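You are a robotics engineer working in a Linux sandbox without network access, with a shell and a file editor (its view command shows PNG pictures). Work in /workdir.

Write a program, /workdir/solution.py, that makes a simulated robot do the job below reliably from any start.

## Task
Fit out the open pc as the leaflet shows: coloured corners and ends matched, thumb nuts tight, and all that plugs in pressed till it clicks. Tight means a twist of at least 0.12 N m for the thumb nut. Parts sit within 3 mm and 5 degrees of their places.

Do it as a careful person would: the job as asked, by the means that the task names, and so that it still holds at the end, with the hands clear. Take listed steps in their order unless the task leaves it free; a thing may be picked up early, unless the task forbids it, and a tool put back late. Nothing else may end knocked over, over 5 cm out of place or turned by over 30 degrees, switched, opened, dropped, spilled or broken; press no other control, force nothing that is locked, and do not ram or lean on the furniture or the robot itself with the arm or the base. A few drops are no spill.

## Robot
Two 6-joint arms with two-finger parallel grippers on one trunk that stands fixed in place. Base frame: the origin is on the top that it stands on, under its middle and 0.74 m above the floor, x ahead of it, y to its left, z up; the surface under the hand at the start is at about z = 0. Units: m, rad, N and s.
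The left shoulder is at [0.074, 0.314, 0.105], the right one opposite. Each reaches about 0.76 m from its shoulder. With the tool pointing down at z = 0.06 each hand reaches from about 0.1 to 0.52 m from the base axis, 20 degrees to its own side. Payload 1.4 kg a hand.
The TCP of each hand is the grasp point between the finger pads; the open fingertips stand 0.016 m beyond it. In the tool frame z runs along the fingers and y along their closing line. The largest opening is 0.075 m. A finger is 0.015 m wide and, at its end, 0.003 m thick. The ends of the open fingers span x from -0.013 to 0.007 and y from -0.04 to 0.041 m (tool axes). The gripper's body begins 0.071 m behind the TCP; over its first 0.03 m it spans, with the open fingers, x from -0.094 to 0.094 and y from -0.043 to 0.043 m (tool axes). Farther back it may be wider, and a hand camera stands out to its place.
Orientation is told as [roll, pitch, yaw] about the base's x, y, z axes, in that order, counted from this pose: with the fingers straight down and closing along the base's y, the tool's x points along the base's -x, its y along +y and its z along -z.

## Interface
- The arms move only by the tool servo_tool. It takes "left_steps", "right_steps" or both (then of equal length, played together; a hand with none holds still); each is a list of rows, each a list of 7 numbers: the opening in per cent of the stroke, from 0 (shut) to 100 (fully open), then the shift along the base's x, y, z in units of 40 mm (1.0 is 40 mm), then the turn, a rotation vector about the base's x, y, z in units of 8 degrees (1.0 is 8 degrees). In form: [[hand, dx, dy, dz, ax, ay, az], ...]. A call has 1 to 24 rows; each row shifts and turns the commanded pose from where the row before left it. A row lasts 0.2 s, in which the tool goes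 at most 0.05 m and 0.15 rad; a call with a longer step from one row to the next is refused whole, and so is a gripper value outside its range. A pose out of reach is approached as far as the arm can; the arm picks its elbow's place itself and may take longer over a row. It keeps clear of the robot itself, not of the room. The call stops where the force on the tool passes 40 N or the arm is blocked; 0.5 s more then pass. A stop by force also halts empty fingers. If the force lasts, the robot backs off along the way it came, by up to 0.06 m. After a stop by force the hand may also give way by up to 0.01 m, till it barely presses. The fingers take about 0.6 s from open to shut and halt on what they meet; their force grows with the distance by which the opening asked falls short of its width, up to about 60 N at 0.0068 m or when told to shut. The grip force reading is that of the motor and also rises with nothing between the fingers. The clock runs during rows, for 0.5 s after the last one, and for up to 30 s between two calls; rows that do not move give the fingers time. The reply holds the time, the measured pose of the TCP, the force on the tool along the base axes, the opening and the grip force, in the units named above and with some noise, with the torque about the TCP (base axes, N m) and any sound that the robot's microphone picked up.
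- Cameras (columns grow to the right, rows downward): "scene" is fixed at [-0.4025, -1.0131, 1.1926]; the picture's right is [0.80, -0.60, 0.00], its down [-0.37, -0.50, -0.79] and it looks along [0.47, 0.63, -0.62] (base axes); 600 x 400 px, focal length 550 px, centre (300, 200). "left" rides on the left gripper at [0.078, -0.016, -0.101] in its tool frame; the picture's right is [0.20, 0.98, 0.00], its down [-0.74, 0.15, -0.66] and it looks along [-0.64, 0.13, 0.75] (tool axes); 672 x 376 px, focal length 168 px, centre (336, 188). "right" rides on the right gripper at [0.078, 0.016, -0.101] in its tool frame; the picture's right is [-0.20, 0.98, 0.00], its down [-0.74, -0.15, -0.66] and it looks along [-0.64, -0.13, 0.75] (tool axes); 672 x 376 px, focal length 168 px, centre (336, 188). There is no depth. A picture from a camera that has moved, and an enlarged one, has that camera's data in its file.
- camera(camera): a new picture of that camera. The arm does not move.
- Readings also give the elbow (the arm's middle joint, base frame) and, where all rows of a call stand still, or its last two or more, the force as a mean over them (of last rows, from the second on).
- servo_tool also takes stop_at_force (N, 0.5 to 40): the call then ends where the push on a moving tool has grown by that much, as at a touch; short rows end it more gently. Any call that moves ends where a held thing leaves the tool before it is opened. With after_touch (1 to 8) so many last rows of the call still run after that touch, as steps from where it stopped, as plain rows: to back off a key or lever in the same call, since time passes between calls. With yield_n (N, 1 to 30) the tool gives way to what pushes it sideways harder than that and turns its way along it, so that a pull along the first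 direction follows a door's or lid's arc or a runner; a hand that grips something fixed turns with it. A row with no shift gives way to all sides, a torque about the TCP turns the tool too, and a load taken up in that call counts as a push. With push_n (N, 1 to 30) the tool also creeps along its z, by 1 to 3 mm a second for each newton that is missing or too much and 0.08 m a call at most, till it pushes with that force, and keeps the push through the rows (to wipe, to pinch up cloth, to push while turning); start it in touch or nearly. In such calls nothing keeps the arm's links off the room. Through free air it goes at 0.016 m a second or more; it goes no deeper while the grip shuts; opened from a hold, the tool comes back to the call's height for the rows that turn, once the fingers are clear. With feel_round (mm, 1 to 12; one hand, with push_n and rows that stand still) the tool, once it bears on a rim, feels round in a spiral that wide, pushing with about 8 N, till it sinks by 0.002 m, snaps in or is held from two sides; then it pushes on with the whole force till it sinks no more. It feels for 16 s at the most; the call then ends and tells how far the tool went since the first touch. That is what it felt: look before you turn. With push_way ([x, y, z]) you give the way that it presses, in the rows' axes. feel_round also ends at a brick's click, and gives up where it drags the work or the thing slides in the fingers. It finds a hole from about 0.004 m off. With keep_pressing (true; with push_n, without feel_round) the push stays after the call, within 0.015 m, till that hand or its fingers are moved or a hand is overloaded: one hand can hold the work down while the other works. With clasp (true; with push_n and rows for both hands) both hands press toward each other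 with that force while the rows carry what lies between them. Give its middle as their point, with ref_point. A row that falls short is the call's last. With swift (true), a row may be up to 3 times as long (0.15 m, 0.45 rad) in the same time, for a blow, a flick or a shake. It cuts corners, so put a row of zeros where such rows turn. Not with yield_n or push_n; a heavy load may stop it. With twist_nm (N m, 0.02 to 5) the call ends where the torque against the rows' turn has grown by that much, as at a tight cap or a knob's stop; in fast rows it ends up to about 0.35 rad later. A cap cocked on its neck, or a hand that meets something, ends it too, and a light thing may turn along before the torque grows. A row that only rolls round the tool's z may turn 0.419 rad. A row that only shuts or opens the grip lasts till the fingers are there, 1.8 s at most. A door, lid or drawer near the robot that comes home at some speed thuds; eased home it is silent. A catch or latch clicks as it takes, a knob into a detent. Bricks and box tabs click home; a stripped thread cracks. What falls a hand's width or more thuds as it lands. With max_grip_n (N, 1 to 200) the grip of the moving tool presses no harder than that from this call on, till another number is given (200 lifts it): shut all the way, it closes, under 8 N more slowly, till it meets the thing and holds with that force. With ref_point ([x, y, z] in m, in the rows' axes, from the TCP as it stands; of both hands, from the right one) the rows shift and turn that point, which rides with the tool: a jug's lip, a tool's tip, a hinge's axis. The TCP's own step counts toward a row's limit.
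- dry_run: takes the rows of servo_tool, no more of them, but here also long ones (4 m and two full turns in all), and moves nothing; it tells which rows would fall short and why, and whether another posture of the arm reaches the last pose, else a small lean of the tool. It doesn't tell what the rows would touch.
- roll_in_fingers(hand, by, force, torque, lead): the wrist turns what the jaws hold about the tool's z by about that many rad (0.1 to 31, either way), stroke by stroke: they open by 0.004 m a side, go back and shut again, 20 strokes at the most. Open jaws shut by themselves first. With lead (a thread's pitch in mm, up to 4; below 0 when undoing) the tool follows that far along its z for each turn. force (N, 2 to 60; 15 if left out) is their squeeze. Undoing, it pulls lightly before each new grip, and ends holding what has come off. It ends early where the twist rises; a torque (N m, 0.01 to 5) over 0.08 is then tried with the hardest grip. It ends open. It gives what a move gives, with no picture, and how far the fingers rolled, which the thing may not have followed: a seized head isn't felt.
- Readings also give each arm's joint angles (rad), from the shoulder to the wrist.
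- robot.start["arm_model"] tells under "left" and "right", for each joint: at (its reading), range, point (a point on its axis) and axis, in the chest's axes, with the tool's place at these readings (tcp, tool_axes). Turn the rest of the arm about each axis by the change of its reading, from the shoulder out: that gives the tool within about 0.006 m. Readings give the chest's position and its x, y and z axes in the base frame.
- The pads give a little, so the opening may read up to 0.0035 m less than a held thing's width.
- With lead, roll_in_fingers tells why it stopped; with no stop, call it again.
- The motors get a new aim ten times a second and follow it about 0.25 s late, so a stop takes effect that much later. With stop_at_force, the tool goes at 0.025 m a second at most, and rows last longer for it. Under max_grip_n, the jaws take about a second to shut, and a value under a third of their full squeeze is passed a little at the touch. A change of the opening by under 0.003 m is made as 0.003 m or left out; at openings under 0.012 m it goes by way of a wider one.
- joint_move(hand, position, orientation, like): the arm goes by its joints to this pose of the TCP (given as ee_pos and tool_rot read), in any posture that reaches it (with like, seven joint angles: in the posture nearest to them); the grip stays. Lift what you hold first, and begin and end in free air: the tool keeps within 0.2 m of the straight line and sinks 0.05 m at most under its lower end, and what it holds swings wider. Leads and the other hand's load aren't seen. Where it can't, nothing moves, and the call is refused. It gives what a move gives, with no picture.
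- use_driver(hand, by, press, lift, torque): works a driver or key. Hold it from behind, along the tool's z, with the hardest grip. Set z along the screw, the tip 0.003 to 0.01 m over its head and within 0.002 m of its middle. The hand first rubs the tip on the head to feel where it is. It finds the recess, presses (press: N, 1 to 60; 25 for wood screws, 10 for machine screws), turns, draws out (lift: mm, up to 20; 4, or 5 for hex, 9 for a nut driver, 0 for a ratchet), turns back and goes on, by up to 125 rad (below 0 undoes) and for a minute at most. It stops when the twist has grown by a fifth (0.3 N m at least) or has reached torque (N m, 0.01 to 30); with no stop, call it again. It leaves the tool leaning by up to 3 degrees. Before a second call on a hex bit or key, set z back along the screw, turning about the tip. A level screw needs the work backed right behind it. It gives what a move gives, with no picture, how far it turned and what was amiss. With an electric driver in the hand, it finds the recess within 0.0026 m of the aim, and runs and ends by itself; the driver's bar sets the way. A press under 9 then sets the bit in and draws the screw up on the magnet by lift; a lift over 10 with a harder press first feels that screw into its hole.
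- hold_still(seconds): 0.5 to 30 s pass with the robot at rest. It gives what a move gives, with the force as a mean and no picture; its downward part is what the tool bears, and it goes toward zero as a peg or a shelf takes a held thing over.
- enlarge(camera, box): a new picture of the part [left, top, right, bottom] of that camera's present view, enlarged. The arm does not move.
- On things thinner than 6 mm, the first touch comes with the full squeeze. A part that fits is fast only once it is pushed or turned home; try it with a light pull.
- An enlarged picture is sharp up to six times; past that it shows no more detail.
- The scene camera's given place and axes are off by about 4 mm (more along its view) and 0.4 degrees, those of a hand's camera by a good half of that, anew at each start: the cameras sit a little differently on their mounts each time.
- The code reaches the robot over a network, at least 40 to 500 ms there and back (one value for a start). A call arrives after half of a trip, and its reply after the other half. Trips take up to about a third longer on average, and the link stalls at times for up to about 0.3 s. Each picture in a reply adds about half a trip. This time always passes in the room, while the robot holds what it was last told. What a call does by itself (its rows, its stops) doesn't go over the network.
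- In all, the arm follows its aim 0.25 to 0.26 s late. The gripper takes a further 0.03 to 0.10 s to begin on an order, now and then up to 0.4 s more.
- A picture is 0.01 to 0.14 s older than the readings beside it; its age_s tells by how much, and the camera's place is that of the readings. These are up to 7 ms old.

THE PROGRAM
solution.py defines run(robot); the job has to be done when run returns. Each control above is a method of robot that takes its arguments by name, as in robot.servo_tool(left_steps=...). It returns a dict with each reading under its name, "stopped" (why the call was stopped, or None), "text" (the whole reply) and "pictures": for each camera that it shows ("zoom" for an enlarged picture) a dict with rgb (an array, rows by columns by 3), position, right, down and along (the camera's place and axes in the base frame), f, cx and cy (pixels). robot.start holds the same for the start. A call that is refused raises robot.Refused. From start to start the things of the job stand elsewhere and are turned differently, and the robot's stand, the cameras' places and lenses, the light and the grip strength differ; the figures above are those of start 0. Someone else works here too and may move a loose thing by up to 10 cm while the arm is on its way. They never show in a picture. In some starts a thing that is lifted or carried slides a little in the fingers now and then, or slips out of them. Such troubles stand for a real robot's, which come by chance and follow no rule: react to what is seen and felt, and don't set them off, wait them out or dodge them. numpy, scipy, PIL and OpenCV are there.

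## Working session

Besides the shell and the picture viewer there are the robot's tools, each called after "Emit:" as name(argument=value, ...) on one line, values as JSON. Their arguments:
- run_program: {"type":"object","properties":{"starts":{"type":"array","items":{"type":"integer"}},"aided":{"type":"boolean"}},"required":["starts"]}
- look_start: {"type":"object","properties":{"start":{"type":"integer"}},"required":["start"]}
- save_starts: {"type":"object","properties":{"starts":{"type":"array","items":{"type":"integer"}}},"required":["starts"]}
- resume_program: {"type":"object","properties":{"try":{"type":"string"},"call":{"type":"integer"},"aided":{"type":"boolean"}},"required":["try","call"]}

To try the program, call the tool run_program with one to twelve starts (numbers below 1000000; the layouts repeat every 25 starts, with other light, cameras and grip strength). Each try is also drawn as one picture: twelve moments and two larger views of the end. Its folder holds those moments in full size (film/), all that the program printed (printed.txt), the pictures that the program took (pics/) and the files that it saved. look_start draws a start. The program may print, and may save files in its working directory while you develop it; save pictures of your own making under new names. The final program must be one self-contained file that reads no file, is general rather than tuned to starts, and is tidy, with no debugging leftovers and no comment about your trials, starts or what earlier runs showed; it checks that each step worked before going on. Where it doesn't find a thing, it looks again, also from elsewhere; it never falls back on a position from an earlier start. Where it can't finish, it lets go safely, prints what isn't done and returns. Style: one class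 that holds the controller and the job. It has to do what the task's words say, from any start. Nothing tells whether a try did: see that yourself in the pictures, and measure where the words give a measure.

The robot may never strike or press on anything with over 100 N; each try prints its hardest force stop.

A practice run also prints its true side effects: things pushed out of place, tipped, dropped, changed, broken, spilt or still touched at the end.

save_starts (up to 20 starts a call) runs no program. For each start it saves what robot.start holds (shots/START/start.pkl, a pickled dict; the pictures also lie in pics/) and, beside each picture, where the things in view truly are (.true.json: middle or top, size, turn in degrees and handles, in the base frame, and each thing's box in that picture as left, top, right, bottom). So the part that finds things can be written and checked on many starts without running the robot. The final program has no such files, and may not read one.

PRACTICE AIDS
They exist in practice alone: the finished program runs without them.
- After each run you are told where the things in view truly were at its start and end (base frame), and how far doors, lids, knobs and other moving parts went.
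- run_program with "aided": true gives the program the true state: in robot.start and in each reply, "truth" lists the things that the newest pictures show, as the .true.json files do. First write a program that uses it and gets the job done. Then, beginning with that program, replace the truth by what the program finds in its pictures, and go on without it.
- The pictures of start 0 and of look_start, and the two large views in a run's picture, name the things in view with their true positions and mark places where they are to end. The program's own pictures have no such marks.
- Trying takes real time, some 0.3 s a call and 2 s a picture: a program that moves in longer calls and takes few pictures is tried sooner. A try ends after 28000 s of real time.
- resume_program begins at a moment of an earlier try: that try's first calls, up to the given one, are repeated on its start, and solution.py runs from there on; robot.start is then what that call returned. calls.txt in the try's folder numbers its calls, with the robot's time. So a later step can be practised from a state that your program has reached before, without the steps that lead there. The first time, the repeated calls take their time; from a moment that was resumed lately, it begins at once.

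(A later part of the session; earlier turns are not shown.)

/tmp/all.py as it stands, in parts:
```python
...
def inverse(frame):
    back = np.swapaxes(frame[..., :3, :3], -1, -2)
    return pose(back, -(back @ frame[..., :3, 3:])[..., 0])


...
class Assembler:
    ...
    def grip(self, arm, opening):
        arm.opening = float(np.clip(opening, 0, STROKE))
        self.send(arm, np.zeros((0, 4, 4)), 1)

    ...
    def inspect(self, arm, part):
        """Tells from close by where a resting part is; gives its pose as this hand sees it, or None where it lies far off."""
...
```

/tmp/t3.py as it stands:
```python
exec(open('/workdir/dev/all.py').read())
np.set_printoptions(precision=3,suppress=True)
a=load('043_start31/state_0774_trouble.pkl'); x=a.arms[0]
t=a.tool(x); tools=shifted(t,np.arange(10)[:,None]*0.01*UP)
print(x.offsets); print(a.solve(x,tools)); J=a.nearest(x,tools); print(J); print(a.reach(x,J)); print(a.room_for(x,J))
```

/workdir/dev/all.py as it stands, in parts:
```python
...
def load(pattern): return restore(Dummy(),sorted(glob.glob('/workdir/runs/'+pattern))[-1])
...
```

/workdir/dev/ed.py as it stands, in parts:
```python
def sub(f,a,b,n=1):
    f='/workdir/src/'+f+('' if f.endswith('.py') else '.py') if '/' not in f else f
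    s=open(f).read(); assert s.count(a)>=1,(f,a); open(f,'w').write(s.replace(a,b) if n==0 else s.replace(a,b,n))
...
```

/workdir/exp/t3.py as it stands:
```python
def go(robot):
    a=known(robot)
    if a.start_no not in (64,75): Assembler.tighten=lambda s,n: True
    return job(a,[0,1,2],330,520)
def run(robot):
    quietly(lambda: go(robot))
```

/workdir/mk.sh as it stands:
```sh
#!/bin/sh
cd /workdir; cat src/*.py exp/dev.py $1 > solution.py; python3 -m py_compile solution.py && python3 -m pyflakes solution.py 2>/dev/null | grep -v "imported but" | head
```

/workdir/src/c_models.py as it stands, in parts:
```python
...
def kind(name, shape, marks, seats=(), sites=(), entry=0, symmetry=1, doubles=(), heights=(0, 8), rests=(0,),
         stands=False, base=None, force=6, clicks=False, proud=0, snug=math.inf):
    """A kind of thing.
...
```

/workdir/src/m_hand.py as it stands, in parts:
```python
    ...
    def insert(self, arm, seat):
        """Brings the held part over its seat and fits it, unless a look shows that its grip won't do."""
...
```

```bash
cd /workdir && cat src/m_hand.py | cut -c1-200
```

```text
    # ------------------------------------------------------------ handling the parts

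    def grasp(self, arm, part, grip):
        """Shuts the fingers and checks that the part is between them."""
        opening = arm.opening
        for _ in range(3):
            self.grip(arm, 0)
            if arm.width < grip.width:
                break
        trace('closed width %.1f for %.1f' % (arm.width / MM, grip.width / MM), level=1 if abs(arm.width - grip.width + MM) > MM else 2)  #dbg
        widest = max(grip.width, grip.opening - 2 * SLACK) + (4.5 * MM if grip.width > 0.02 else 2.5 * MM)
        if self.other(arm).load:
            widest = grip.width + 1.5 * MM
        if not max(grip.width - 5.5 * MM, 0.6 * MM if grip.width > THIN else -MM) < arm.width < widest:
            self.grip(arm, opening)
            self.miss(part, "was missed by the fingers")
        arm.load = Record(part=part, pose=inverse(grip.pose), width=grip.width, sure=False, refused=False, found=0, drifts=[])

    def miss(self, part, why):
        """Gives up a try at a part; after two of them it is looked for anew."""
        part.misses += 1
        if part.misses > 1 and not any(arm.load for arm in self.arms):
            self.lose(part, why, doubted=True)
        raise Trouble(f"the {part.kind.name} {why}")

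    def release(self, arm):
        load, arm.load = arm.load, None
        load.part.pose = self.tool(arm) @ load.pose
        self.grip(arm, max(load.width, arm.width) + 2 * SLACK)

    def way_in(self, arm, part, tool):
        """The shift back from a grip on a part along which the open hand comes to it most freely."""
        upward = unit(UP - tool[:3, Y] * tool[Z, Y])
        ways = unit(np.array([upward, upward - tool[:3, Z], -tool[:3, Z]]))
        shifts = ways[:, None] * np.linspace(0.25, 1, 7)[:, None] * HOVER
        tools = shifted(tool, shifts.reshape(-1, 3))
        joints = self.solve(arm, tools)
        room = np.minimum(self.room(arm, joints, arm.opening),
                          room_to_hand(apply(inverse(tools) @ part.pose, part.kind.skin), arm.opening).min(1))
        reached = np.minimum.accumulate(self.reach(arm, joints).reshape(3, -1) > 0.015, 1)
        worth = np.minimum(np.minimum.accumulate(room.reshape(3, -1), 1), 3.5 * MM) + 0.1 * shifts[..., Z]
        return shifts.reshape(-1, 3)[np.where(reached, worth, -1).argmax()]

    def on_stud(self, part):
        """Enters a nut as seated that turns out to stand on a stud, where it may hold fast; tells whether it does."""
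        kind = part.kind
        apart = length(apply(self.pc.pose, kind.seats + kind.proud * UP) - part.pose[:3, 3])
        if kind.proud and not part.misses and apart.min() < 4 * MM and part.pose[Z, Z] > math.cos(kind.slant):
            part.seat = kind.seats[apart.argmin()]
        return part.seat is not None

    def take(self, arm, part, grip):
        """Picks a part up, unless a close look shows it to lie otherwise."""
        self.chart()
        self.park(self.other(arm))
        self.grip(arm, grip.opening)
        self.chart(part)
        back = self.way_in(arm, part, part.pose @ grip.approach)
        self.chart()
        self.go_near(arm, shifted(part.pose @ grip.approach, back))
        lay = self.inspect(arm, part)
        if lay is None or self.on_stud(part):
            return
        self.chart(part)
        tool = lay @ grip.approach
        self.steer(arm, shifted(tool, 0.75 * back), 1.5 * MM)
        tips = apply(part.pose @ grip.approach, fingertips(arm.opening))
        low = apply(part.pose, part.kind.skin)[:, Z].max() < tips[:, Z].min() + 0.014
        beyond = 4 * MM * (low and room_over(self.levels, tips, 9).min() < 4 * MM)
        if self.creep(arm, shifted(tool, -beyond * unit(back)), 8 * MM) > 3.5 * MM + beyond:
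            self.miss(part, "could not be got at")
        if beyond:
            self.relax(arm)
        self.grasp(arm, part, grip)
        self.withdraw(arm, HOVER * UP, 3)
        if arm.width > grip.width + 1.5 * MM:
            arm.load.pose = inverse(grip.approach)
        self.check_load(arm)
        if grip.width <= THIN:
            view = self.look_over(arm, part.shape, lay, 0.02)
            if fit([view], part.shape, lay, doubt(1, 2), self.scene()).found > arm.load.found:
                self.creep(arm, tool, 8 * MM)
                self.release(arm)
                self.miss(part, "did not come up")
        part.misses = 0

    def shove(self, arm, part, tool, shift):
        """Sets the shut fingertips down in this pose and slides a part along with them, unless it lies otherwise."""
        self.chart()
        self.park(self.other(arm))
        self.grip(arm, 0)
        before = part.pose
        self.go_near(arm, shifted(tool, 0.5 * HOVER * UP))
        lay = self.inspect(arm, part)
        if lay is None:
            return
        tool = shifted(tool, apply(lay, part.shape.middle) - apply(before, part.shape.middle))
        if self.creep(arm, shifted(tool, -7 * MM * UP), 5 * MM) > 11 * MM:
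            self.miss(part, "could not be got at")
        start = self.tool(arm)
        joints = self.solve(arm, shifted(start, np.linspace(0, 1, 9)[:, None] * shift))
        leads = FRICTION / STIFFNESS * np.tanh(np.gradient(joints, axis=0) / 0.003)
        leads += deflection(arm.side, joints, 2 * unit(shift) - 4 * UP)
        try:
            self.glide(arm, joints + leads, 0.15)
        finally:
            trace('shoved', (self.tool(arm) - start)[:3, 3] / MM, 'of', shift / MM, 'F', arm.force)  #dbg
            part.pose = shifted(part.pose, (self.tool(arm) - start)[:3, 3] * [1, 1, 0])
        self.relax(arm)
        self.withdraw(arm, 1.5 * HOVER * UP, 3)
        self.inspect(arm, part)

    def set_down(self, arm, frame):
        """Stands the held part on the table."""
        self.chart()
        self.park(self.other(arm))
        self.go_near(arm, shifted(frame @ inverse(arm.load.pose), 0.5 * HOVER * UP))
        self.check_load(arm)
        if self.creep(arm, shifted(frame @ inverse(arm.load.pose), -4 * MM * UP), 5 * MM) > 11 * MM:
            raise Trouble(f"something lies where the {arm.load.part.kind.name} was to be set down")
        self.relax(arm)
        self.release(arm)
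        self.withdraw(arm, HOVER * UP)

    def put_down(self, arm):
        """Lays the held part on the table, on a side of its own if the grip allows."""
        load, part = arm.load, arm.load.part
        self.chart()
        part.kind = tumbled(part.kind)
        hanging = spin(Y, np.array([-30, 0, 30]) * DEG) @ DOWNWARD @ load.pose[:3, :3]
        turns = spin(Z, np.arange(8)[:, None] * 45 * DEG) @ np.r_[part.kind.rests, hanging]
        points = apply(pose(turns.reshape(-1, 3, 3)), part.shape.skin)
        feet = np.c_[points.mean(1)[:, :2], points[..., Z].min(1)]
        spots = self.free_spots(length(part.shape.high - part.shape.low) / 2, 5, least=-1)
        frames = pose(turns.reshape(-1, 3, 3), spots[:, None] - feet).reshape(-1, 4, 4)
        shaky = 10 * (np.arange(turns.shape[1]) >= len(part.kind.rests)) + 60 * np.ptp(points[:turns.shape[1], :, Z], axis=1)
        costs = self.rate_picks(arm, part.kind, frames, grip_of(load)).reshape(-1, len(shaky)) + shaky
        if np.isinf(costs.min()):
            raise Trouble(f"there is no place to put the {part.kind.name} down")
        self.set_down(arm, frames[costs.argmin()])

    def hand_over(self, giver, joints, grip):
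        """Passes the held part to the other hand."""
        taker, part = self.other(giver), giver.load.part
        self.chart()
        self.park(taker)
        wider = as_grips([(grip.pose, grip.width + 0.01, 0)])
        room = min(room_between(grip_of(giver.load), wider).min(),
                   room_to_hand(apply(inverse(grip.pose), part.kind.skin), wider.opening[0]).min())
        self.grip(taker, wider.opening[0] if room > MM else grip.opening)
        self.go_near(giver, self.links(giver, joints).tool)
        before = giver.load.pose
        self.fit_load(giver, self.load_views(giver), [])
        if not giver.load.sure:
            return self.show_load(giver)
        if length(apply(giver.load.pose @ grip.pose, PAD) - apply(before @ grip.pose, PAD)) > 6 * MM:
            return
        frame = self.feel_load(giver)
        offer = joined(part.shape, [(fingers_shape(round(giver.width, 4)), inverse(giver.load.pose))])
        points = np.r_[part.shape.skin, apply(inverse(giver.load.pose), [[0, 0, -0.02], [0, 0, TIP]])]
        self.go_near(taker, frame @ grip.pose @ BACK)
        for back in (0.6, 0):
            self.feel_load(giver)
            view = self.look_at(taker, apply(frame, points), 0.02)
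            del view.own[1]
            spread = about(pose(position=-part.shape.middle), doubt(0.6, 3 if back else 1.5))
            seen = home_in([view], offer, frame, spread, [], self.random, 0.3)
            trace('offer found %.2f' % seen.found, steps(frame, seen.pose))  #dbg
            shot([view], offer, seen.pose, [], 'offer')  #dbg
            if seen.found > 0.2:
                frame = seen.pose
            elif not back:
                raise Trouble(f"the {taker.name} hand could not make out the {part.kind.name}")
            if self.creep(taker, frame @ grip.pose @ pose(position=[0, 0, -back * HOVER]), 8 * MM) > 3 * MM:
                raise Trouble(f"the {taker.name} hand could not get at the {part.kind.name}")
        self.grasp(taker, part, grip)
        self.release(giver)
        self.withdraw(giver, -HOVER * self.tool(giver)[:3, Z])
        self.glide(giver, self.route(giver, self.parking(giver)) or [giver.joints])
        self.check_load(taker)

    def insert(self, arm, seat):
        """Brings the held part over its seat and fits it, unless a look shows that its grip won't do."""
        load, part, kind = arm.load, arm.load.part, arm.load.part.kind
        self.chart()
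        if load.refused:
            return self.show_load(arm)
        self.park(self.other(arm))
        turn = self.rate_seats(arm, kind, self.seat_poses(kind, seat), grip_of(load)).argmin()
        place = pose(position=seat) @ kind.turns[turn]
        self.go_near(arm, holding(load, self.pc.pose @ place, kind.entry + 0.012))
        hands = self.post_witness(arm, part.shape, shifted(self.pc.pose @ place, kind.entry * UP))
        seen = self.sight_seat(hands, place)
        if not load.sure:
            return self.show_load(arm)
        if not self.can_seat(arm, place):
            return
        self.steer(arm, holding(load, seen, kind.entry + 0.007), 1.5 * MM)
        clicks = self.clicks
        seen = self.push_home(hands, place)
        self.release(arm)
        part.pose = self.pc.pose @ place @ inverse(seen) @ part.pose
        self.withdraw(arm, 0.7 * HOVER * UP, 3)
        if kind.clicks and self.clicks <= clicks:
            self.lose(part, "came out again")
        height = 0 if kind.clicks else self.check_seated(hands, part, place, 0.5 * kind.proud or -math.inf)
        part.seat, part.pose = seat, shifted(self.pc.pose @ place, (height if kind.proud else 0) * UP)

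    def can_seat(self, arm, place):
        """Tells whether the hand has the reach and the room to bring its load, as it now sits, into this place."""
        return self.rate_seats(arm, arm.load.part.kind, (self.pc.pose @ place)[None], grip_of(arm.load)).min() < np.inf

    def lodging(self, arm, seen, margin=0):
        """How high the held part stands over its place as seen, and whether it has entered that or is squarely on its rim."""
        load, kind = arm.load, arm.load.part.kind
        local = inverse(seen) @ self.tool(arm) @ load.pose
        height, aside = apply(local, kind.shape.foot)[:, Z].max(), length(local[:2, 3])
        near = (0.55 * kind.proud or -(6 if kind.clicks else 3) * MM) < height < kind.entry + 2.5 * MM
        near &= aside < (2.5 if kind.round else 3.5) * MM + margin
        entered = near and height < 0.65 * kind.entry
        square = abs(local[X, 3]) < kind.snug * (1 + len(load.drifts) / 8)
        trace('  seen', steps(seen, self.tool(arm) @ arm.load.pose), 'height %.1f' % (height / MM), 'F', arm.force, 'in' if entered else 'rim' if near and square else 'askew' if near else '')  #dbg
        return Record(seen=seen, height=height, entered=entered, on_rim=near and square and not entered)

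    def touch_down(self, hands, place, seen, peck):
        """Lowers the held part till it touches, allowing for how it has drifted on that way before; gives its lodging."""
        arm, load, clicks = hands[0], hands[0].load, self.clicks
        kind = load.part.kind
        beside = lambda frame: (self.tool(arm) @ load.pose - frame)[:3, 3] * [1, 1, 0]
        peck = peck * spin(Z, self.random.uniform(0, 2 * math.pi))[:, X] * [math.isinf(kind.snug), 1, 0]
        aim = shifted(seen, seen[:3, :3] @ peck - sum(load.drifts) / (len(load.drifts) + 1))
        self.steer(arm, holding(load, aim, kind.entry + 0.003), 0.5 * MM, [1, 1, 0.25])
        self.creep(arm, holding(load, aim, -3 * MM), 3 * MM)
        trace('touch aimed', (aim - seen)[:2, 3] / MM, 'click' if self.clicks > clicks else '')  #dbg
        felt, drift = self.lodging(arm, seen), beside(aim) - beside(seen) / 2
        if self.clicks > clicks:
            return felt
        seen = self.sight_seat(hands, place)
        load.drifts.append(np.clip(drift + beside(seen) / 2, -2.5 * MM, 2.5 * MM))
        return self.lodging(arm, seen, 3 * MM * (kind.round and felt.entered))

    def push_home(self, hands, place):
        """Feels the held part into its place and presses it; gives the place as the hand's readings have it."""
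        arm, load, clicks, vain = hands[0], hands[0].load, self.clicks, 0
        kind, seen = load.part.kind, self.sight_seat(hands, place)
        for peck in PECKS:
            lodged = self.touch_down(hands, place, seen, peck)
            if self.clicks <= clicks and (kind.force > FEEL or kind.round) and lodged.on_rim:
                self.feel_in(arm)
                if self.clicks <= clicks:
                    lodged = self.lodging(arm, self.sight_seat(hands, place))
            seen = lodged.seen
            if self.clicks > clicks:
                break
            if load.found < 0.2 and not kind.clicks:
                raise Trouble(f"the {kind.name} has shifted in the fingers")
            if lodged.entered or (lodged.on_rim and peck and kind.entry < 0.01):
                miss = (seen - self.tool(arm) @ load.pose)[:3, 3] * [1, 1, 0]
                self.press(arm, kind.force, 3 * miss / max(length(miss), 0.8 * MM), clicks)
                if self.clicks > clicks or not kind.clicks:
                    return seen
                vain += 1
            else:
                self.relax(arm)
                vain += not kind.proud - 2 * MM < lodged.height < kind.entry + 2.5 * MM
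            self.lift_out(arm, kind.entry - min(lodged.height, kind.entry))
            if self.clicks <= clicks:
                seen = self.sight_seat(hands, place)
            if self.clicks > clicks or vain > 1 or not self.can_seat(arm, place):
                break
        if self.clicks <= clicks:
            load.refused = True
            raise Trouble(f"the {kind.name} does not go home")
        self.press(arm, 0.6 * kind.force, np.zeros(3), self.clicks)
        return seen

    def pull(self, arm, forces):
        """Pulls the held part upward with one force after the other; tells whether it came free or clicked home."""
        joints, start, clicks = arm.joints, self.tool(arm), self.clicks
        for force in forces:
            halted = self.ease(arm, joints + deflection(arm.side, joints, force * UP), 2)["halt"]
            gave = self.clicks > clicks or (arm.force[Z] > -7 and (self.tool(arm) - start)[Z, 3] > 7 * MM)
            trace('   pull', force, 'moved', (self.tool(arm) - start)[:3, 3] / MM, 'F', arm.force, 'gave' if gave else '')  #dbg
            if halted or gave:
                break
        self.relax(arm)
        return gave

    def hold_down(self, arm, point):
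        """Bears on the PC near a point with the shut fingertips, if there is a way to."""
        try:
            self.grip(arm, 0)
            tool = self.plan_hold(arm, point)
            self.go_near(arm, tool)
            self.creep(arm, shifted(tool, -0.024 * UP), 6 * MM)
            self.ease(arm, arm.joints + deflection(arm.side, arm.joints, -HOLD * UP), 2)
            trace('holding down', (self.tool(arm) - tool)[:3, 3] / MM, 'F', arm.force, 'at', apply(inverse(self.pc.pose) @ tool, TIP * UP) / MM, 'tilt %.0f' % (math.acos(-tool[Z, Z]) / DEG))  #dbg
        except self.mishaps as trouble:
            print(f"The PC is not held down: {trouble}.")
            isinstance(trouble, (ValueError, IndexError)) and print('CRASH', _tb.format_exc()[-1200:])  #dbg

    def lift_out(self, arm, depth):
        """Lifts the held part from this depth out of its seat; where it sticks, the other hand holds the PC down."""
        other, part, clicks = self.other(arm), arm.load.part, self.clicks
        if depth < MM or not part.kind.clicks:
            self.withdraw(arm, (depth + 4 * MM) * UP, 2)
        elif not self.pull(arm, [12]):
            self.hold_down(other, part.pose[:3, 3])
            gave = self.pull(arm, [17, 22, 26, 30, 34, 38])
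            self.relax(other)
            self.withdraw(other, 0.5 * HOVER * UP)
            if not gave:
                self.release(arm)
                raise Impasse(f"the {part.kind.name} is stuck half way in its seat")
            if self.clicks <= clicks:
                raise Trouble(f"the {part.kind.name} jammed and was drawn out again")

    # ------------------------------------------------------------ the thumb nuts

    def plan_strokes(self, nut):
        """The arm that can turn a nut farthest in one grip, and the tool's poses on that stroke in the nut's axes."""
        self.chart(nut)
        turns = pose(spin(Z, np.arange(0, -360, -10) * DEG), [0, 0, 0.0295])
        best = Record(worth=0)
        for arm, tilt in itertools.product(self.arms, range(0, 41, 8)):
            grips = turns @ pose(spin(Y, -tilt * DEG) @ DOWNWARD) @ pose(position=[0, 0, -TIP])
            costs = self.rate(arm, self.pc.pose @ pose(position=nut.seat) @ grips, np.full(36, 0.016), np.full(36, 0.033), 0.02)
            order = np.roll(np.arange(36), -costs.argmax())
            run = max(np.split(order, np.nonzero(np.isinf(costs[order]))[0]), key=len)[1:]
            run = run[max(len(run) - 18, 0) // 2:][:18]
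            worth = (len(run) - 1) * (1 - tilt / 55) - costs[run].mean() if len(run) > 3 else 0
            if worth > best.worth:
                best = Record(worth=worth, arm=arm, grips=grips[run])
        if best.worth == 0:
            raise Trouble("no way was found to turn the thumb nut")
        trace('strokes', best.arm.name, 'tilt %.0f' % (math.acos(-best.grips[0][Z, Z]) / DEG), 'run', len(best.grips))  #dbg
        return best.arm, best.grips

    def stroke(self, arm, tools, twist):
        """Grips a nut, turns it through these poses and goes back open; gives the angle and whether the twist stopped it."""
        start, joints = self.tool(arm), self.solve(arm, tools)
        if length((tools[0] - start)[:3, 3] * [1, 1, 0.7]) > 2.5 * MM:
            self.steer(arm, tools[0], 1.5 * MM, [1, 1, 0.6])
        leads = np.linspace(1, 1.5, len(joints))[:, None] * deflection(arm.side, joints, -2.5 * UP)
        leads[-1] = 0
        arm.opening = 0
        reply = self.send(arm, np.r_[[arm.aim], self.paced(arm, (joints + leads)[1:])], twist_nm=twist)
        tight, width, end = "torque" in str(reply["halt"]), arm.width, self.tool(arm)
        reached = length(gap(tools, end)[:, :3]).argmin()
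        trace('stroke %.0f' % (length(gap(start, end)[:3]) / DEG), 'w %.1f tq' % (width / MM), arm.torque[2] * 1e3, 'F', arm.force, (start - tools[0])[:3, 3] / MM, (end - tools[reached])[:3, 3] / MM, 
        if not tight:
            self.unhindered(arm, reply)
        if abs(width - 0.0155) > 3 * MM:
            raise Trouble("the fingers missed the thumb nut")
        arm.opening = 0.033
        back = self.solve(arm, shifted(tools[reached::-1], np.minimum(np.arange(reached, -1, -1), 2)[:, None] * MM * UP))
        self.unhindered(arm, self.send(arm, np.r_[[arm.aim], self.paced(arm, back + arm.trim)], 1))
        if reached > 2:
            self.learn(arm, tools[0])
        return length(gap(start, end)[:3]), tight

    def tighten(self, nut):
        """Screws a nut down on its stud; tells whether it is tight."""
        arm, grips = self.plan_strokes(nut)
        place = pose(position=nut.seat)
        left = max(gap(self.pc.pose @ place, nut.pose)[5], 0)
        self.chart()
        self.park(self.other(arm))
        self.grip(arm, 0.033)
        self.go_near(arm, shifted(self.pc.pose @ place @ grips[0], (left + 0.018) * UP))
        seen = self.as_read(self.seat_views([arm], nut, place)[0], place)
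        tools = lambda: shifted(seen, max(left, 0) * UP) @ grips
        stops = 0
        try:
            if self.creep(arm, tools()[0], 8 * MM) > 4 * MM:
                raise Trouble("the fingers met something over the thumb nut")
            while stops < 2 and left > -3 * MM:
                angle, tight = self.stroke(arm, tools(), TIGHT if left > -MM else 0.8 * TIGHT)
                left -= PITCH * max(angle, 0.5) / (2 * math.pi)
                stops = stops + 1 if tight else 0
        finally:
            self.grip(arm, 0.033)
        trace('tightened: left %.1f stops %d' % (left / MM, stops))  #dbg
        self.withdraw(arm, 0.7 * HOVER * UP)
        nut.pose = shifted(self.pc.pose @ place, max(left, 0) * UP)
        hands = self.post_witness(arm, nut.shape, nut.pose)
        height = self.check_seated(hands, nut, place)
        nut.pose = shifted(self.pc.pose @ place, max(height, 0) * UP)
        nut.misses += stops < 2
        if nut.misses > 1 and height < 1.8 * MM and stops < 2:
            self.unseat(nut, "turns without getting tight")
        return height < 1.8 * MM and stops == 2
```

```bash
cd /workdir && cat src/l_look.py src/k_work.py | cut -c1-200
```

```text
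    # ------------------------------------------------------------ looking closely

    def look_over(self, arm, shape, frame, spare):
        return self.look_at(arm, apply(frame, shape.bulk[0].points), spare)

    def post_witness(self, arm, shape, frame):
        """Brings the other hand to where its camera sees a shape from the side; gives a list of the hands that see it."""
        other, links = self.other(arm), self.links(arm, arm.joints)
        points = apply(frame, shape.skin[::len(shape.skin) // 20 + 1])
        middle = points.mean(0)
        aloft = middle[Z] >= 0.1
        joints = self.viewpoints(other, np.tile(middle, (9000, 1)), (0.18, 0.55), -0.2 if aloft else 0.3)[:600]
        sights = (self.links(other, joints).tool @ other.mount)[:, :3, 3] - middle
        lines = points + np.geomspace(0.008, 0.2, 24)[:, None, None, None] * unit(sights)[:, None]
        free = (room_over(self.levels, lines) >= 0) & (room_along(*links.points[2:4], lines) > 0.04)
        tool = frame @ inverse(arm.load.pose) if arm.load else links.tool
        free &= room_beside(hand_solids(arm.side, round(arm.width, 3)), apply(inverse(tool), lines)) > 0
        parallax = length(np.cross(unit(sights), unit((links.tool @ arm.mount)[:3, 3] - middle)))
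        worth = free.all(0).mean(1) * parallax * (np.abs(unit(sights) @ links.tool[:3, Y]) + (0.2 if aloft else 0.7))
        worth /= np.maximum(length(sights), 0.28)
        room = self.room_for(other, joints) if len(joints) else worth
        costs = np.where((room > 0.04) & (worth > 0), -worth * np.minimum(room + 0.05, 0.12), np.inf)
        if any(self.visit(other, goal, 3) for goal in joints[cheapest(costs)[:4]]):
            return [arm, other]
        trace('NO WITNESS', len(joints))  #dbg
        return [arm]

    def inspect(self, arm, part):
        """Tells from close by where a resting part is; gives its pose as this hand sees it, or None where it lies far off."""
        kind, before = part.kind, part.pose
        look = lambda hands: self.prepare([self.look_over(hand, part.shape, before, 0.02) for hand in hands], [part])
        views, others = look([arm]), self.scene([part])
        if unhidden(views[0], apply(before, part.shape.skin)) < 0.6:
            views += look(self.post_witness(arm, part.shape, before)[1:])
            self.park(self.other(arm))
        best = weigh(views, kind, before, others)
        rivals = [weigh(views, kind, bedded(kind, frame), others) for frame in mistakable(kind, before)]
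        if best.merit < 0.3:
            near = lambda points: length(points - apply(before, part.shape.middle)) < 0.04
            rivals.append(detect(views, kind, near, self.present([part]), self.random) or best)
        best = max([best] + rivals, key=lambda seen: credit(kind, seen) * (1.07 if seen is best else 1))
        trace('inspect', kind.name, 'found %.2f merit %.2f' % (best.found, best.merit), steps(before, best.pose), 'at', best.pose[:3, 3] / MM, 'rivals', ' '.join('%.2f' % (credit(kind, r) / (credit(ki
        shot(views, part.shape, best.pose, others, 'inspect')  #dbg
        frame = aligned(kind, bedded(kind, best.pose), before)
        moved = length(apply(frame, part.shape.skin) - apply(before, part.shape.skin)).max()
        if best.merit < (0.13 if moved < 0.02 else 0.2):
            self.lose(part, "is not where it was", doubted=True)
        part.pose, part.merit = frame, best.merit
        if moved < 5 * MM:
            return shifted(part.pose, (apply(best.pose, part.shape.middle) - apply(part.pose, part.shape.middle)))
        return None

    def lose(self, part, why, doubted=False):
        """Strikes off a part's pose, so that it will be looked for, lying any way up."""
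        part.last, part.pose, part.seat = apply(part.pose, part.shape.middle), None, None
        part.kind, part.misses = tumbled(part.kind), 0
        part.doubted += [part.last] * doubted
        raise Trouble(f"the {part.kind.name} {why}")

    def unseat(self, part, why):
        """Enters that a part is not in its seat after all, so that it will be taken up again."""
        part.kind, part.seat = tumbled(part.kind), None
        raise Trouble(f"the {part.kind.name} {why}")

    def miss_load(self, arm):
        load, arm.load = arm.load, None
        load.part.pose = self.tool(arm) @ load.pose
        self.lose(load.part, "slipped out of the fingers")

    def feel_load(self, arm):
        """Checks that the part is still between the fingers; gives its pose."""
        if arm.load.width > THIN and arm.width < 0.6 * MM:
            self.miss_load(arm)
        arm.load.part.pose = self.tool(arm) @ arm.load.pose
        return arm.load.part.pose

    def fit_load(self, arm, views, others):
        """Tells from these views, its own hand's first, how a part sits in the fingers.

        Only a second view shows a great change, and of a round part only one from across the fingers."""
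        load, kind, tool = arm.load, arm.load.part.kind, views[0].tool
        shape, guess, spread = kind.shape, tool @ load.pose, slack_of(kind, load.pose)
        if kind.round:
            guess, spread = gauged(views, shape, guess, spread, others)
        seen = fit(views, shape, guess, spread / 6, others, 5)
        across = lambda view: abs(unit(view.pose[:3, 3] - guess[:3, 3]) @ tool[:3, Y]) > 0.35 * kind.round
        if any(across(view) and unhidden(view, apply(guess, shape.skin)) > 0.4 for view in self.prepare(views[1:])):
            wide = home_in(views, shape, guess, spread, others, self.random, 0.9, slack_of(kind, load.pose, 4),
                           1.25 if load.sure else 1.1)
            great = length(apply(wide.pose, shape.skin) - apply(guess, shape.skin)).max() > 4 * MM
            if wide.found > (0.4 if great else CLEAR):
                seen, load.sure = wide, True
        trace('load', load.part.kind.name, 'views %d found %.2f width %.1f' % (len(views), seen.found, arm.width / MM), steps(pose(position=PAD), aligned(load.part.kind, inverse(tool) @ seen.pose, loa
        shot(views, shape, seen.pose, others, 'load')  #dbg
        load.found = seen.found
        if seen.found > 0.2:
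            load.pose = aligned(kind, inverse(tool) @ seen.pose, load.pose)

    def load_views(self, arm):
        """Pictures of the held part in free air from its own hand and, if there is a place for that, the other."""
        shape, frame = arm.load.part.shape, self.feel_load(arm)
        hands = self.post_witness(arm, shape, frame)
        views = [self.look_over(arm, shape, self.feel_load(arm), 0.015)]
        for other in hands[1:]:
            fingers, tool = fingers_shape(round(arm.width, 4)), views[0].tool
            side = self.look_at(other, np.r_[apply(frame, shape.skin), apply(tool, fingers.skin)], 0.01)
            holder = side.own.pop(1)
            laid = register(side, fingers, tool, apply(tool, PAD), [(shape, frame)], self.random)
            if laid.found > 0.2:
                move_view(side, laid.shift)
                side.own.append(holder)
                views.append(side)
        return views

    def check_load(self, arm):
        """Looks how the part sits in the fingers, in free air, and from the side too if it shows badly."""
        self.fit_load(arm, [self.look_over(arm, arm.load.part.shape, self.feel_load(arm), 0.015)], self.scene())
        if arm.load.found < 0.25 and arm.load.width > THIN:
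            arm.load.sure = False
            self.fit_load(arm, self.load_views(arm), self.scene())

    def show_load(self, arm):
        """Holds the part up between the arms and weighs the ways in which it may sit; puts it down if none fits."""
        load, kind = arm.load, arm.load.part.kind
        options = self.solve(arm, meeting_poses(arm.side)[:600])
        tools = self.links(arm, options).tool
        shown_well = 4 * np.abs(tools[:, :3, Y] @ unit(np.array([-0.2, -arm.side, 0.6]))) + 10 * arm.side * tools[:, Y, 3]
        options = options[np.argsort(length(options - arm.joints) - shown_well)[:100]]
        self.park(self.other(arm))
        self.travel(arm, options[np.minimum(self.room_for(arm, options), 0.06).argmax()])
        views = self.load_views(arm)
        self.fit_load(arm, views, [])
        swings = pose(position=PAD) @ pose(spin(Y, np.array([25, -25, 50, -50, 75, -75]) * DEG)) @ pose(position=-PAD)
        flips = [frame for frame in mistakable(kind, load.pose) if length(gap(load.pose, aligned(kind, frame, load.pose))[:3]) > 1]
        starts, tool = [load.pose, *(swings @ load.pose), *flips], views[0].tool
        fits = [fit(views, kind.shape, tool @ start, slack_of(kind, start) * 2, [], 5) for start in starts]
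        credits = np.array([seen.found * seen.count ** 0.35 for seen in fits])
        credits[:1 + len(swings)] *= 0.93 if load.refused and kind.leans > 1 else 1.1
        credits[0] *= 1.05
        best = fits[credits.argmax()]
        trace('shown', kind.name, 'refused' * load.refused, 'found %.2f' % best.found, 'choice', credits.argmax(), ' '.join('%.2f' % c for c in credits / (credits.max() + 1e-9)))  #dbg
        shot(views, kind.shape, best.pose, [], 'shown')  #dbg
        if best.found > 0.2:
            load.pose = aligned(kind, inverse(tool) @ best.pose, load.pose)
        load.sure, load.refused = True, False
        if best.found < 0.2:
            self.put_down(arm)
            self.lose(load.part, "could not be made out in the fingers")

    def move_pc(self, frame):
        """Enters that the PC now stands at this pose, with all that is fitted in it."""
        trace('PC MOVED', steps(self.pc.pose, level(frame)))  #dbg
        shift = level(frame) @ inverse(self.pc.pose)
        for thing in [self.pc] + [thing for thing in self.things if thing.seat is not None]:
            thing.pose = shift @ thing.pose
        self.chart()

    def seat_views(self, hands, part, place):
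        """Pictures of a part and its place in the PC from these hands, each laid onto what the part is fitted to."""
        base = next((t for t in self.things if t.kind and t.kind.name == part.kind.base), self.pc)
        points = np.r_[apply(part.pose, part.shape.skin), apply(self.pc.pose @ place, np.c_[0.05 * np.array(SIGNS), np.zeros(4)])]
        views = []
        for hand in hands:
            view, middle = self.look_at(hand, points, 0.008), apply(self.pc.pose, place[:3, 3])
            eye = view.pose
            if not self.lay_onto(view, base, part, middle):
                if views:
                    break
                self.pc.astray = True
                raise Trouble(f"the seat of the {part.kind.name} could not be made out")
            drift, before = eye @ inverse(view.pose), self.pc.pose
            if not views and length((apply(drift, middle) - middle)[:2]) > 4 * MM:
                self.move_pc(drift @ before)
                move_view(view, self.pc.pose @ inverse(before))
            views.append(view)
        return views

    def lay_onto(self, view, base, part, point):
        """Lays a view onto a base or, where that leaves doubt, onto the PC with all in it; tells whether it could."""
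        hiding = lambda *things: self.scene([part, *things]) + [(part.shape, part.pose)]
        laid = register(view, base.shape, base.pose, point, hiding(base), self.random)
        if laid.found < 0.4 or length(laid.offset) > 4 * MM:
            fitted = [thing for thing in self.things if thing.seat is not None and thing is not part]
            whole = joined(self.pc.shape, [(thing.shape, inverse(self.pc.pose) @ thing.pose) for thing in fitted])
            rival = register(view, whole, self.pc.pose, point, hiding(self.pc, *fitted), self.random)
            if laid.found < CLEAR or (rival.merit > laid.merit and length(rival.offset - laid.offset) > 3 * MM):
                laid = rival
        if laid.found > 0.2:
            move_view(view, laid.shift)
        shot([view], base.shape, base.pose, hiding(base), 'base')  #dbg
        return laid.found > 0.2

    def as_read(self, view, place):
        """A place in the PC as the readings of the arm that took this view have it."""
        return self.links(view.arm, view.joints).tool @ inverse(view.tool) @ self.pc.pose @ place

    def sight_seat(self, hands, place):
        """Looks at the held part over its place; gives that as the first hand's readings have it."""
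        arm = hands[0]
        self.feel_load(arm)
        views = self.seat_views(hands, arm.load.part, place)
        self.fit_load(arm, views, self.scene())
        return self.as_read(views[0], place)

    def check_seated(self, hands, part, place, lowest=-math.inf):
        """Looks at a part that was let go in its place, in doubt again from two new sides; gives its height over that."""
        kind, shape = part.kind, part.shape
        spread = about(pose(position=-shape.middle), doubt(1.5, 1.5))
        for again in (False, True):
            if again:
                self.chart()
                self.post_witness(self.other(hands[0]), shape, part.pose)
                hands = self.post_witness(hands[0], shape, part.pose)
            views = self.seat_views(hands, part, place)
            others, frame = self.scene([part]), self.pc.pose @ place
            seen = home_in(views, shape, part.pose, spread, others, self.random, 0.4, 16 * spread, 1.2)
            off = gap(frame, aligned(kind, seen.pose, frame))
            trace('seated', kind.name, 'again' * again, 'views %d found %.2f' % (len(views), seen.found), off * np.repeat([1 / DEG, 1 / MM], 3))  #dbg
            shot(views, shape, seen.pose, others, 'seated')  #dbg
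            level_with = lowest < off[5] < kind.proud + 2.2 * MM and length(off[:2]) < kind.slant
            if seen.found > 0.15 and level_with and length(off[3:5]) < (5 if again and kind.round else 3.5) * MM:
                return off[5]
        part.pose = aligned(kind, seen.pose, frame)
        if seen.found <= 0.15:
            self.lose(part, "is not to be seen in its seat")
        self.unseat(part, "does not sit well")

    # ------------------------------------------------------------ moving finely

    def ease(self, arm, joints, rest=3):
        """A short smooth move of the command to these joint angles."""
        start = unchain(arm.side, arm.aim)
        step = gap(arm.aim, chain(arm.side, joints).tool)
        count = 4 + int(max(length(step[:3]) / 0.06, length(step[3:]) / 0.02))
        shares = (1 - np.cos(np.arange(1, count + 1) * math.pi / count)) / 2
        return self.send(arm, chain(arm.side, start + shares[:, None] * (joints - start)).tool, rest)

    def learn(self, arm, tool):
        """Learns by how much the joints trail on their way to this pose; gives what is left to go."""
        arm.trim = np.clip(arm.trim + 0.8 * (self.solve(arm, tool) - arm.joints - arm.play), -0.1, 0.1)
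        here = self.tool(arm)
        trace('   step z %.1f left' % (here[2, 3] / MM), (tool - here)[:3, 3] / MM, 'rot', gap(here, tool)[:3] / DEG, 'F', arm.force, 'lead', (unchain(arm.side, arm.aim) - arm.joints) * 1e3, level=2) 
        return Record(shift=(tool - here)[:3, 3], turn=length(gap(here, tool)[:3]))

    def step_to(self, arm, tool):
        joints = self.solve(arm, tool)
        if self.reach(arm, joints) < 0:
            raise Trouble(f"the {arm.name} arm is at the end of its reach")
        self.unhindered(arm, self.ease(arm, np.clip(joints + arm.trim, JOINT_LOW, JOINT_HIGH)))
        return self.learn(arm, tool)

    def relax(self, arm):
        """Takes the push off the hand and leaves it where it is."""
        arm.trim = np.zeros(6)
        self.ease(arm, arm.joints, 2)

    def steer(self, arm, tool, within, weights=1):
        """Brings the tool to this pose in free air."""
        for _ in range(7):
            left = self.step_to(arm, tool)
            if length(left.shift * weights) < within and left.turn < 12 * within:
                break

    def creep(self, arm, tool, stride):
        """Goes straight to this pose step by step; gives how far short of it something stopped the hand."""
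        start = self.tool(arm)[:3, 3]
        way, distance = unit(tool[:3, 3] - start), length(tool[:3, 3] - start)
        left, stalls = distance, 0
        for _ in range(int(distance / stride) + 10):
            before = left
            self.step_to(arm, shifted(tool, -way * max(left - stride, 0)))
            left, strain = (tool[:3, 3] - self.tool(arm)[:3, 3]) @ way, -arm.force @ way - 4 * length(way[:2])
            stalls = (stalls + 1 + (strain > 5.5)) * (before - left < 0.4 * stride and strain > 2.5)
            if left < 0.6 * MM or stalls > 1:
                break
        return left

    def feel_in(self, arm):
        """Bears the held part on a rim and feels round till it sinks in; the command leads so that the hand keeps its tilt."""
        self.ease(arm, arm.joints + deflection(arm.side, arm.joints, -FEEL * UP), 1)
        reply = self.send(arm, np.zeros((0, 4, 4)), 2, push_n=FEEL + 2, feel_round=3, push_way=list(-UP))
        trace('felt', 'F', arm.force, {k: v for k, v in reply.items() if k not in ('text', 'pictures') and not k.startswith(('left_', 'right_', 'chest'))})  #dbg
        if not reply["halt"]:
            self.anchor(arm)
        arm.trim = np.zeros(6)

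    def press(self, arm, most, aside, clicks):
        """Presses the held part down ever harder, and with a force aside, till more clicks are heard or the force is at its most."""
        joints = arm.joints
        lean = lambda force: self.ease(arm, joints + deflection(arm.side, joints, force), 2)
        for force in (8, 16, 22, 27, 31, 35, 38, 41, 44, 47, 50):
            borne = arm.force[Z]
            halted = lean(aside - force * UP)["halt"] or (force > 31 and arm.force[Z] < borne - 12)
            trace('   press', force, 'moved', (self.tool(arm) - self.links(arm, joints).tool)[:3, 3] / MM, 'F', arm.force, level=1.5)  #dbg
            if halted or self.clicks > clicks or arm.force[Z] > most or force > 1.4 * most:
                break
        trace('pressed', force, 'F', arm.force, 'click' if self.clicks > clicks else 'silent')  #dbg
        if force > 31:
            self.anchor(arm)
        elif force > 8 and not halted:
            lean(-3 * UP)
        self.relax(arm)

    def withdraw(self, arm, shift, rest=0):
        """Moves the hand straight by this shift; it turns where the arm can't keep it as it is."""
        if length(shift) > MM:
            joints = self.displaced(arm, self.tool(arm), np.linspace(0, 1, 9)[1:, None] * shift)
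            arm.trim = FRICTION / STIFFNESS * np.tanh((joints[-1] - arm.joints) / 0.02)
            if arm.load:
                arm.trim += deflection(arm.side, arm.joints, 1.5 * UP)
            self.glide(arm, np.clip(joints + arm.trim, JOINT_LOW, JOINT_HIGH), 0.3, rest)

    def go_near(self, arm, tool):
        """Brings the tool to this pose by a clear way, the last of it slowly, and lets it settle there."""
        self.attempt = arm, self.solve(arm, tool)
        if np.abs(self.solve(arm, tool) - arm.joints).max() > 0.12:
            shift = self.headroom(arm, tool)
            above = self.displaced(arm, tool, shift[None])[0]
            self.travel(arm, above)
            if shift.any():
                self.steer(arm, self.links(arm, above).tool, 4 * MM, [1, 1, 0.3])
        self.steer(arm, tool, 3 * MM)
```

```bash
cd /workdir && cat src/n_job.py src/f_plan.py | cut -c1-200; cat /tmp/g7.py | cut -c1-200
```

```text
    # ------------------------------------------------------------ the steps of the leaflet

    @property
    def mishaps(self):
        """What may go wrong in a step; a choice among no options at all shows as a ValueError or an IndexError."""
        return Trouble, self.robot.Refused, ValueError, IndexError

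    def recover(self):
        """Eases both hands off whatever they touch and takes them clear."""
        self.chart()
        for arm in sorted(self.arms, key=lambda arm: bool(arm.load)):
            try:
                self.relax(arm)
                if not arm.load and arm.width < MM:
                    self.grip(arm, 2 * SLACK)
                tool = self.tool(arm)
                room = lambda shifts: self.room_for(arm, self.displaced(arm, tool, shifts))
                if self.room_for(arm, arm.joints[None])[0] < 0.02:
                    ways = HOVER * np.array([UP, -tool[:3, Z]])
                    self.withdraw(arm, ways[(room(ways / 3) + room(ways)).argmax()])
                self.anchor(arm)
                if arm.load:
                    arm.load.sure = False
                else:
                    self.park(arm)
            except self.mishaps as trouble:
                print(f"While clearing the hands, {trouble}.")

    def persist(self, step, *arguments):
        """Repeats a step till it tells that it is done, and clears the hands after each setback."""
        self.setbacks = []
        for _ in range(6 * SETBACKS):
            if self.time > PATIENCE:
                break
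            try:
                if step(*arguments):
                    return
            except Impasse:
                raise
            except self.mishaps as trouble:
                print(f"Trying again: {trouble}.")
                save(self, 'trouble')  #dbg
                isinstance(trouble, (ValueError, IndexError)) and print('CRASH', _tb.format_exc()[-1200:])  #dbg
                self.recover()
                self.setbacks.append(self.attempt)
                if len(self.setbacks) > SETBACKS:
                    raise Trouble(trouble) from None
        raise Trouble("it does not get on")

    def advance(self, kind, seat):
        """Does the next thing that brings a part of this kind into this seat; tells whether it is home."""
        if self.pc.astray:
            self.look_for_pc()
        parts = [thing for thing in self.things if thing.kind and thing.kind.name == kind.name]
        for part in parts:
            if part.seat is not None and np.array_equal(part.seat, seat):
                return not kind.proud or self.tighten(part)
        for part in parts:
            if part.pose is None and (part.last is not None or all(p.pose is None or p.seat is not None for p in parts)):
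                self.look_for(part)
        holder = next((arm for arm in self.arms if arm.load), None)
        if holder:
            self.feel_load(holder)
            plan = self.plan(holder.load.part, seat)
            plan.then() if plan.cost < np.inf else self.put_down(holder)
            return False
        loose = [part for part in parts if part.seat is None and part.pose is not None]
        if not loose:
            raise Trouble(f"no {kind.name} was found")
        strayed = [part for part in loose if self.in_pc(apply(part.pose, part.shape.middle)[None])[0]]
        part, plan = min(((part, self.plan(part, seat)) for part in strayed or loose), key=lambda pair: pair[1].cost)
        low = np.ptp(apply(part.pose, part.shape.skin)[:, Z]) < 0.03 or plan.cost == np.inf
        aside = self.plan_shove(part) if low and plan.cost > 3 * REGRIP else plan
        if aside.cost + REGRIP < plan.cost:
            self.shove(aside.arm, part, aside.tool, aside.shift)
        elif plan.cost < np.inf:
            self.take(plan.arm, part, plan.grip)
        else:
            self.lose(part, "lies where no grip was found for it", doubted=True)
        return False

    def let_go(self):
        """Puts what is held down on the table, gently, and takes both hands away."""
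        for arm in self.arms * 3:
            try:
                if arm.load:
                    self.put_down(arm)
            except self.mishaps as trouble:
                print(f"While letting go, {trouble}.")
                self.recover()
                self.setbacks.append(self.attempt)
        self.recover()

    def get_ready(self):
        """Finds the PC, learns the arms' errors on it and takes stock of the table."""
        views = [view for arm in self.arms for view in self.sweep(arm, (0.6, -0.1, -0.8))]
        self.pc.pose = self.find_pc(views)
        self.calibrate()
        self.take_stock(views)
        return True

    def work(self):
        """Does the job in the leaflet's order."""
        steps = [(kind, seat) for kind in self.kinds for seat in kind.seats]
        try:
            self.wake()
            self.persist(self.get_ready)
            while steps:
                self.persist(self.advance, *steps[0])
                steps.pop(0)
            print("The PC is fitted out.")
        except self.mishaps as trouble:
            print(f"Stopped: {trouble}. Not fitted: {', '.join(kind.name for kind, _ in steps)}.")
        self.let_go()


def run(robot):
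    Assembler(robot).work()

# ---------------------------------------------------------------- planning

HOVER = 0.04
BACK = pose(position=[0, 0, -HOVER])
PECKS = np.array([0, 0, 0, 1.2, 1.5]) * MM    # how far beside its seat a part is aimed, touch after touch
FEEL = 8    # N, with which a part is felt into its seat
HOLD = 23    # N, with which the PC is held down against a pull
PITCH = 0.8 * MM
TIGHT = 0.17    # N m
CLEAR = 0.27    # the share of its edges that are found where a thing shows clearly
THIN = 2.5 * MM    # a grip up to this width can't be told from an empty one by the opening
REGRIP = 4    # what a change of grip costs a plan
SETBACKS = 12    # borne in one step before it is given up
PATIENCE = 7200    # s, after which the job is given up


def cheapest(costs):
    """The indices of the finite costs, the lowest first."""
    return np.argsort(costs)[:np.isfinite(costs).sum()]


def grip_of(load):
    return as_grips([(inverse(load.pose), load.width, 0)])


def slack_of(kind, frame, slide=1):
    """The covariance of a step of a part that was gripped to have this pose in the tool's axes, and may have slid."""
    across = math.sqrt(slide)
    askew = across * (0.01 if kind.round else 1)
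    return about(pose(position=-PAD) @ frame, doubt([askew, 3 * slide, askew], [2 * slide, 0.8 * across, 2 * slide]))


def holding(load, frame, height):
    """The tool's pose at which a held part is this high over a pose."""
    return shifted(frame, height * UP) @ inverse(load.pose)


def varied(grips, costs, count):
    """The indices of cheap grips of which no two are much alike."""
    return thin_out(grips.pose[:len(costs)], costs, [PAD, [0, 0, -0.06], [-0.05, 0, -0.03]], count, 0.016)


def passing_costs(first, second):
    """What it costs to pass a part from each of the first grips to each of the second."""
    room = room_between(first, second)
    return np.where(room > 2 * MM, REGRIP + 6 * MM / np.maximum(room, MM), np.inf)


@functools.lru_cache(2)
def meeting_poses(side):
    """Tool poses, spread at random, that an arm reaches with ease in the air between the two arms."""
    random = np.random.default_rng(1)
    tools = pose(Rotation.from_quat(random.normal(size=(40000, 4))).as_matrix(),
                 random.uniform([0.17, -0.12, 0.1], [0.42, 0.12, 0.32], (40000, 3)))
    return tools[leeway(unchain(side, tools)) > 0.15][:4000]
import pickle,numpy as np
np.set_printoptions(precision=1,suppress=True,linewidth=200)
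O=sorted(pickle.load(open('/tmp/S0.pk','rb'))+pickle.load(open('/tmp/S1.pk','rb')),key=lambda o:(o['run'],o['n'])); L=np.linalg.norm
bins=np.arange(-3,17); print(len(O),bins)
for k in('old','new'): print(k,np.histogram([o[k][2] for o in O],bins)[0])
for name,sel in(('in',lambda o:2.3<o['new'][2]<6.8),('rim',lambda o:6.8<o['new'][2]),('plate',lambda o:o['new'][2]<2.3)):
  for ax in(0,1):
    S=[o for o in O if sel(o) and (o['own']>.85)==ax]
    if S: print(name,'axial' if ax else 'side',len(S),*[(k,np.percentile([L(o[k][:2]) for o in S],[10,50,90])) for k in('old','new')])
for o in O:
    n=o['new']; l=L(n[:2])
    if (2.3<n[2]<6.8 and l>2.5) or 5.6<n[2]<8.5 or (n[2]<2.3 and l<6) or o['found']<.2: print(o['run'],o['n'],o['old'],n,'f %.2f own %.2f'%(o['found'],o['own']),o['log'].split('\n')[0][-14:])
```

```bash
cd /workdir && python3 - <<'E'
import sys; sys.path.insert(0,'dev')
from ed import *
import inspect; print(inspect.getsource(sub))
E
grep -n "\.found\b" src/m_hand.py | cut -c1-160; cat /tmp/m2.py | cut -c1-200 | head -40
```

```text
def sub(f,a,b,n=1):
    f='/workdir/src/'+f+('' if f.endswith('.py') else '.py') if '/' not in f else f
    s=open(f).read(); assert s.count(a)>=1,(f,a); open(f,'w').write(s.replace(a,b) if n==0 else s.replace(a,b,n))

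82:            if fit([view], part.shape, lay, doubt(1, 2), self.scene()).found > arm.load.found:
169:            trace('offer found %.2f' % seen.found, steps(frame, seen.pose))  #dbg
171:            if seen.found > 0.2:
256:            if load.found < 0.2 and not kind.clicks:
exec(open('/workdir/dev/mock.py').read())
import io,contextlib
for pat,steps_ in (('056_start81/state_*after_2_0*',[(2,1),(2,2)]),('056_start77/state_0342*',[(2,3)]),('043_start26/state_*stock.pkl',[(6,0),(8,0),(10,0)])):
    a,m=mocked(pat); b=io.StringIO()
    with contextlib.redirect_stdout(b): r=job(a,steps_,400,900)
    print(pat,[l[:150] for l in b.getvalue().split('\n') if l.startswith(('Try','CRASH','FAIL','RESULT'))])
```

```bash
cd /workdir && python3 - <<'E'
import sys; sys.path.insert(0,'dev')
from ed import *
sub('l_look',"""        load.found = seen.found
        if seen.found > 0.2:
""","""        load.found, load.shows = seen.found, seen.found > (0.14 if kind.round else 0.2)
        if load.shows:
""")
sub('m_hand',"if load.found < 0.2 and not kind.clicks:","if not load.shows and not kind.clicks:")
sub('m_hand',"""arm.load = Record(part=part, pose=inverse(grip.pose), width=grip.width, sure=False, refused=False, found=0, drifts=[])""",
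"""arm.load = Record(part=part, pose=inverse(grip.pose), width=grip.width, drifts=[],
                          found=0, shows=False, sure=False, refused=False)""")
E
./mk.sh exp/t3.py; time python3 /tmp/m2.py 2>&1 | cut -c1-600; cp -r src src_c17
```

```text
056_start81/state_*after_2_0* ['Trying again: the thumb nut is not to be seen in its seat.', "FAILED thumb nut Budget('calls')", 'Trying again: the thumb nut does not sit well.', "FAILED thumb nut Budget('calls')"]
056_start77/state_0342* ['Trying again: the thumb nut does not sit well.', 'Trying again: the thumb nut does not sit well.', 'Trying again: the thumb nut does not sit well.', 'Trying again: the thumb nut does not sit well.', 'Trying again: the thumb nut does not sit well.', 'Trying again: the thumb nut does not sit well.', 'Trying again: the thumb nut does not sit well.', "FAILED thumb nut Budget('calls')"]
043_start26/state_*stock.pkl ['Trying again: the power supply does not sit well.']
real	5m39.237s
user	8m52.066s
sys	0m15.075s
```

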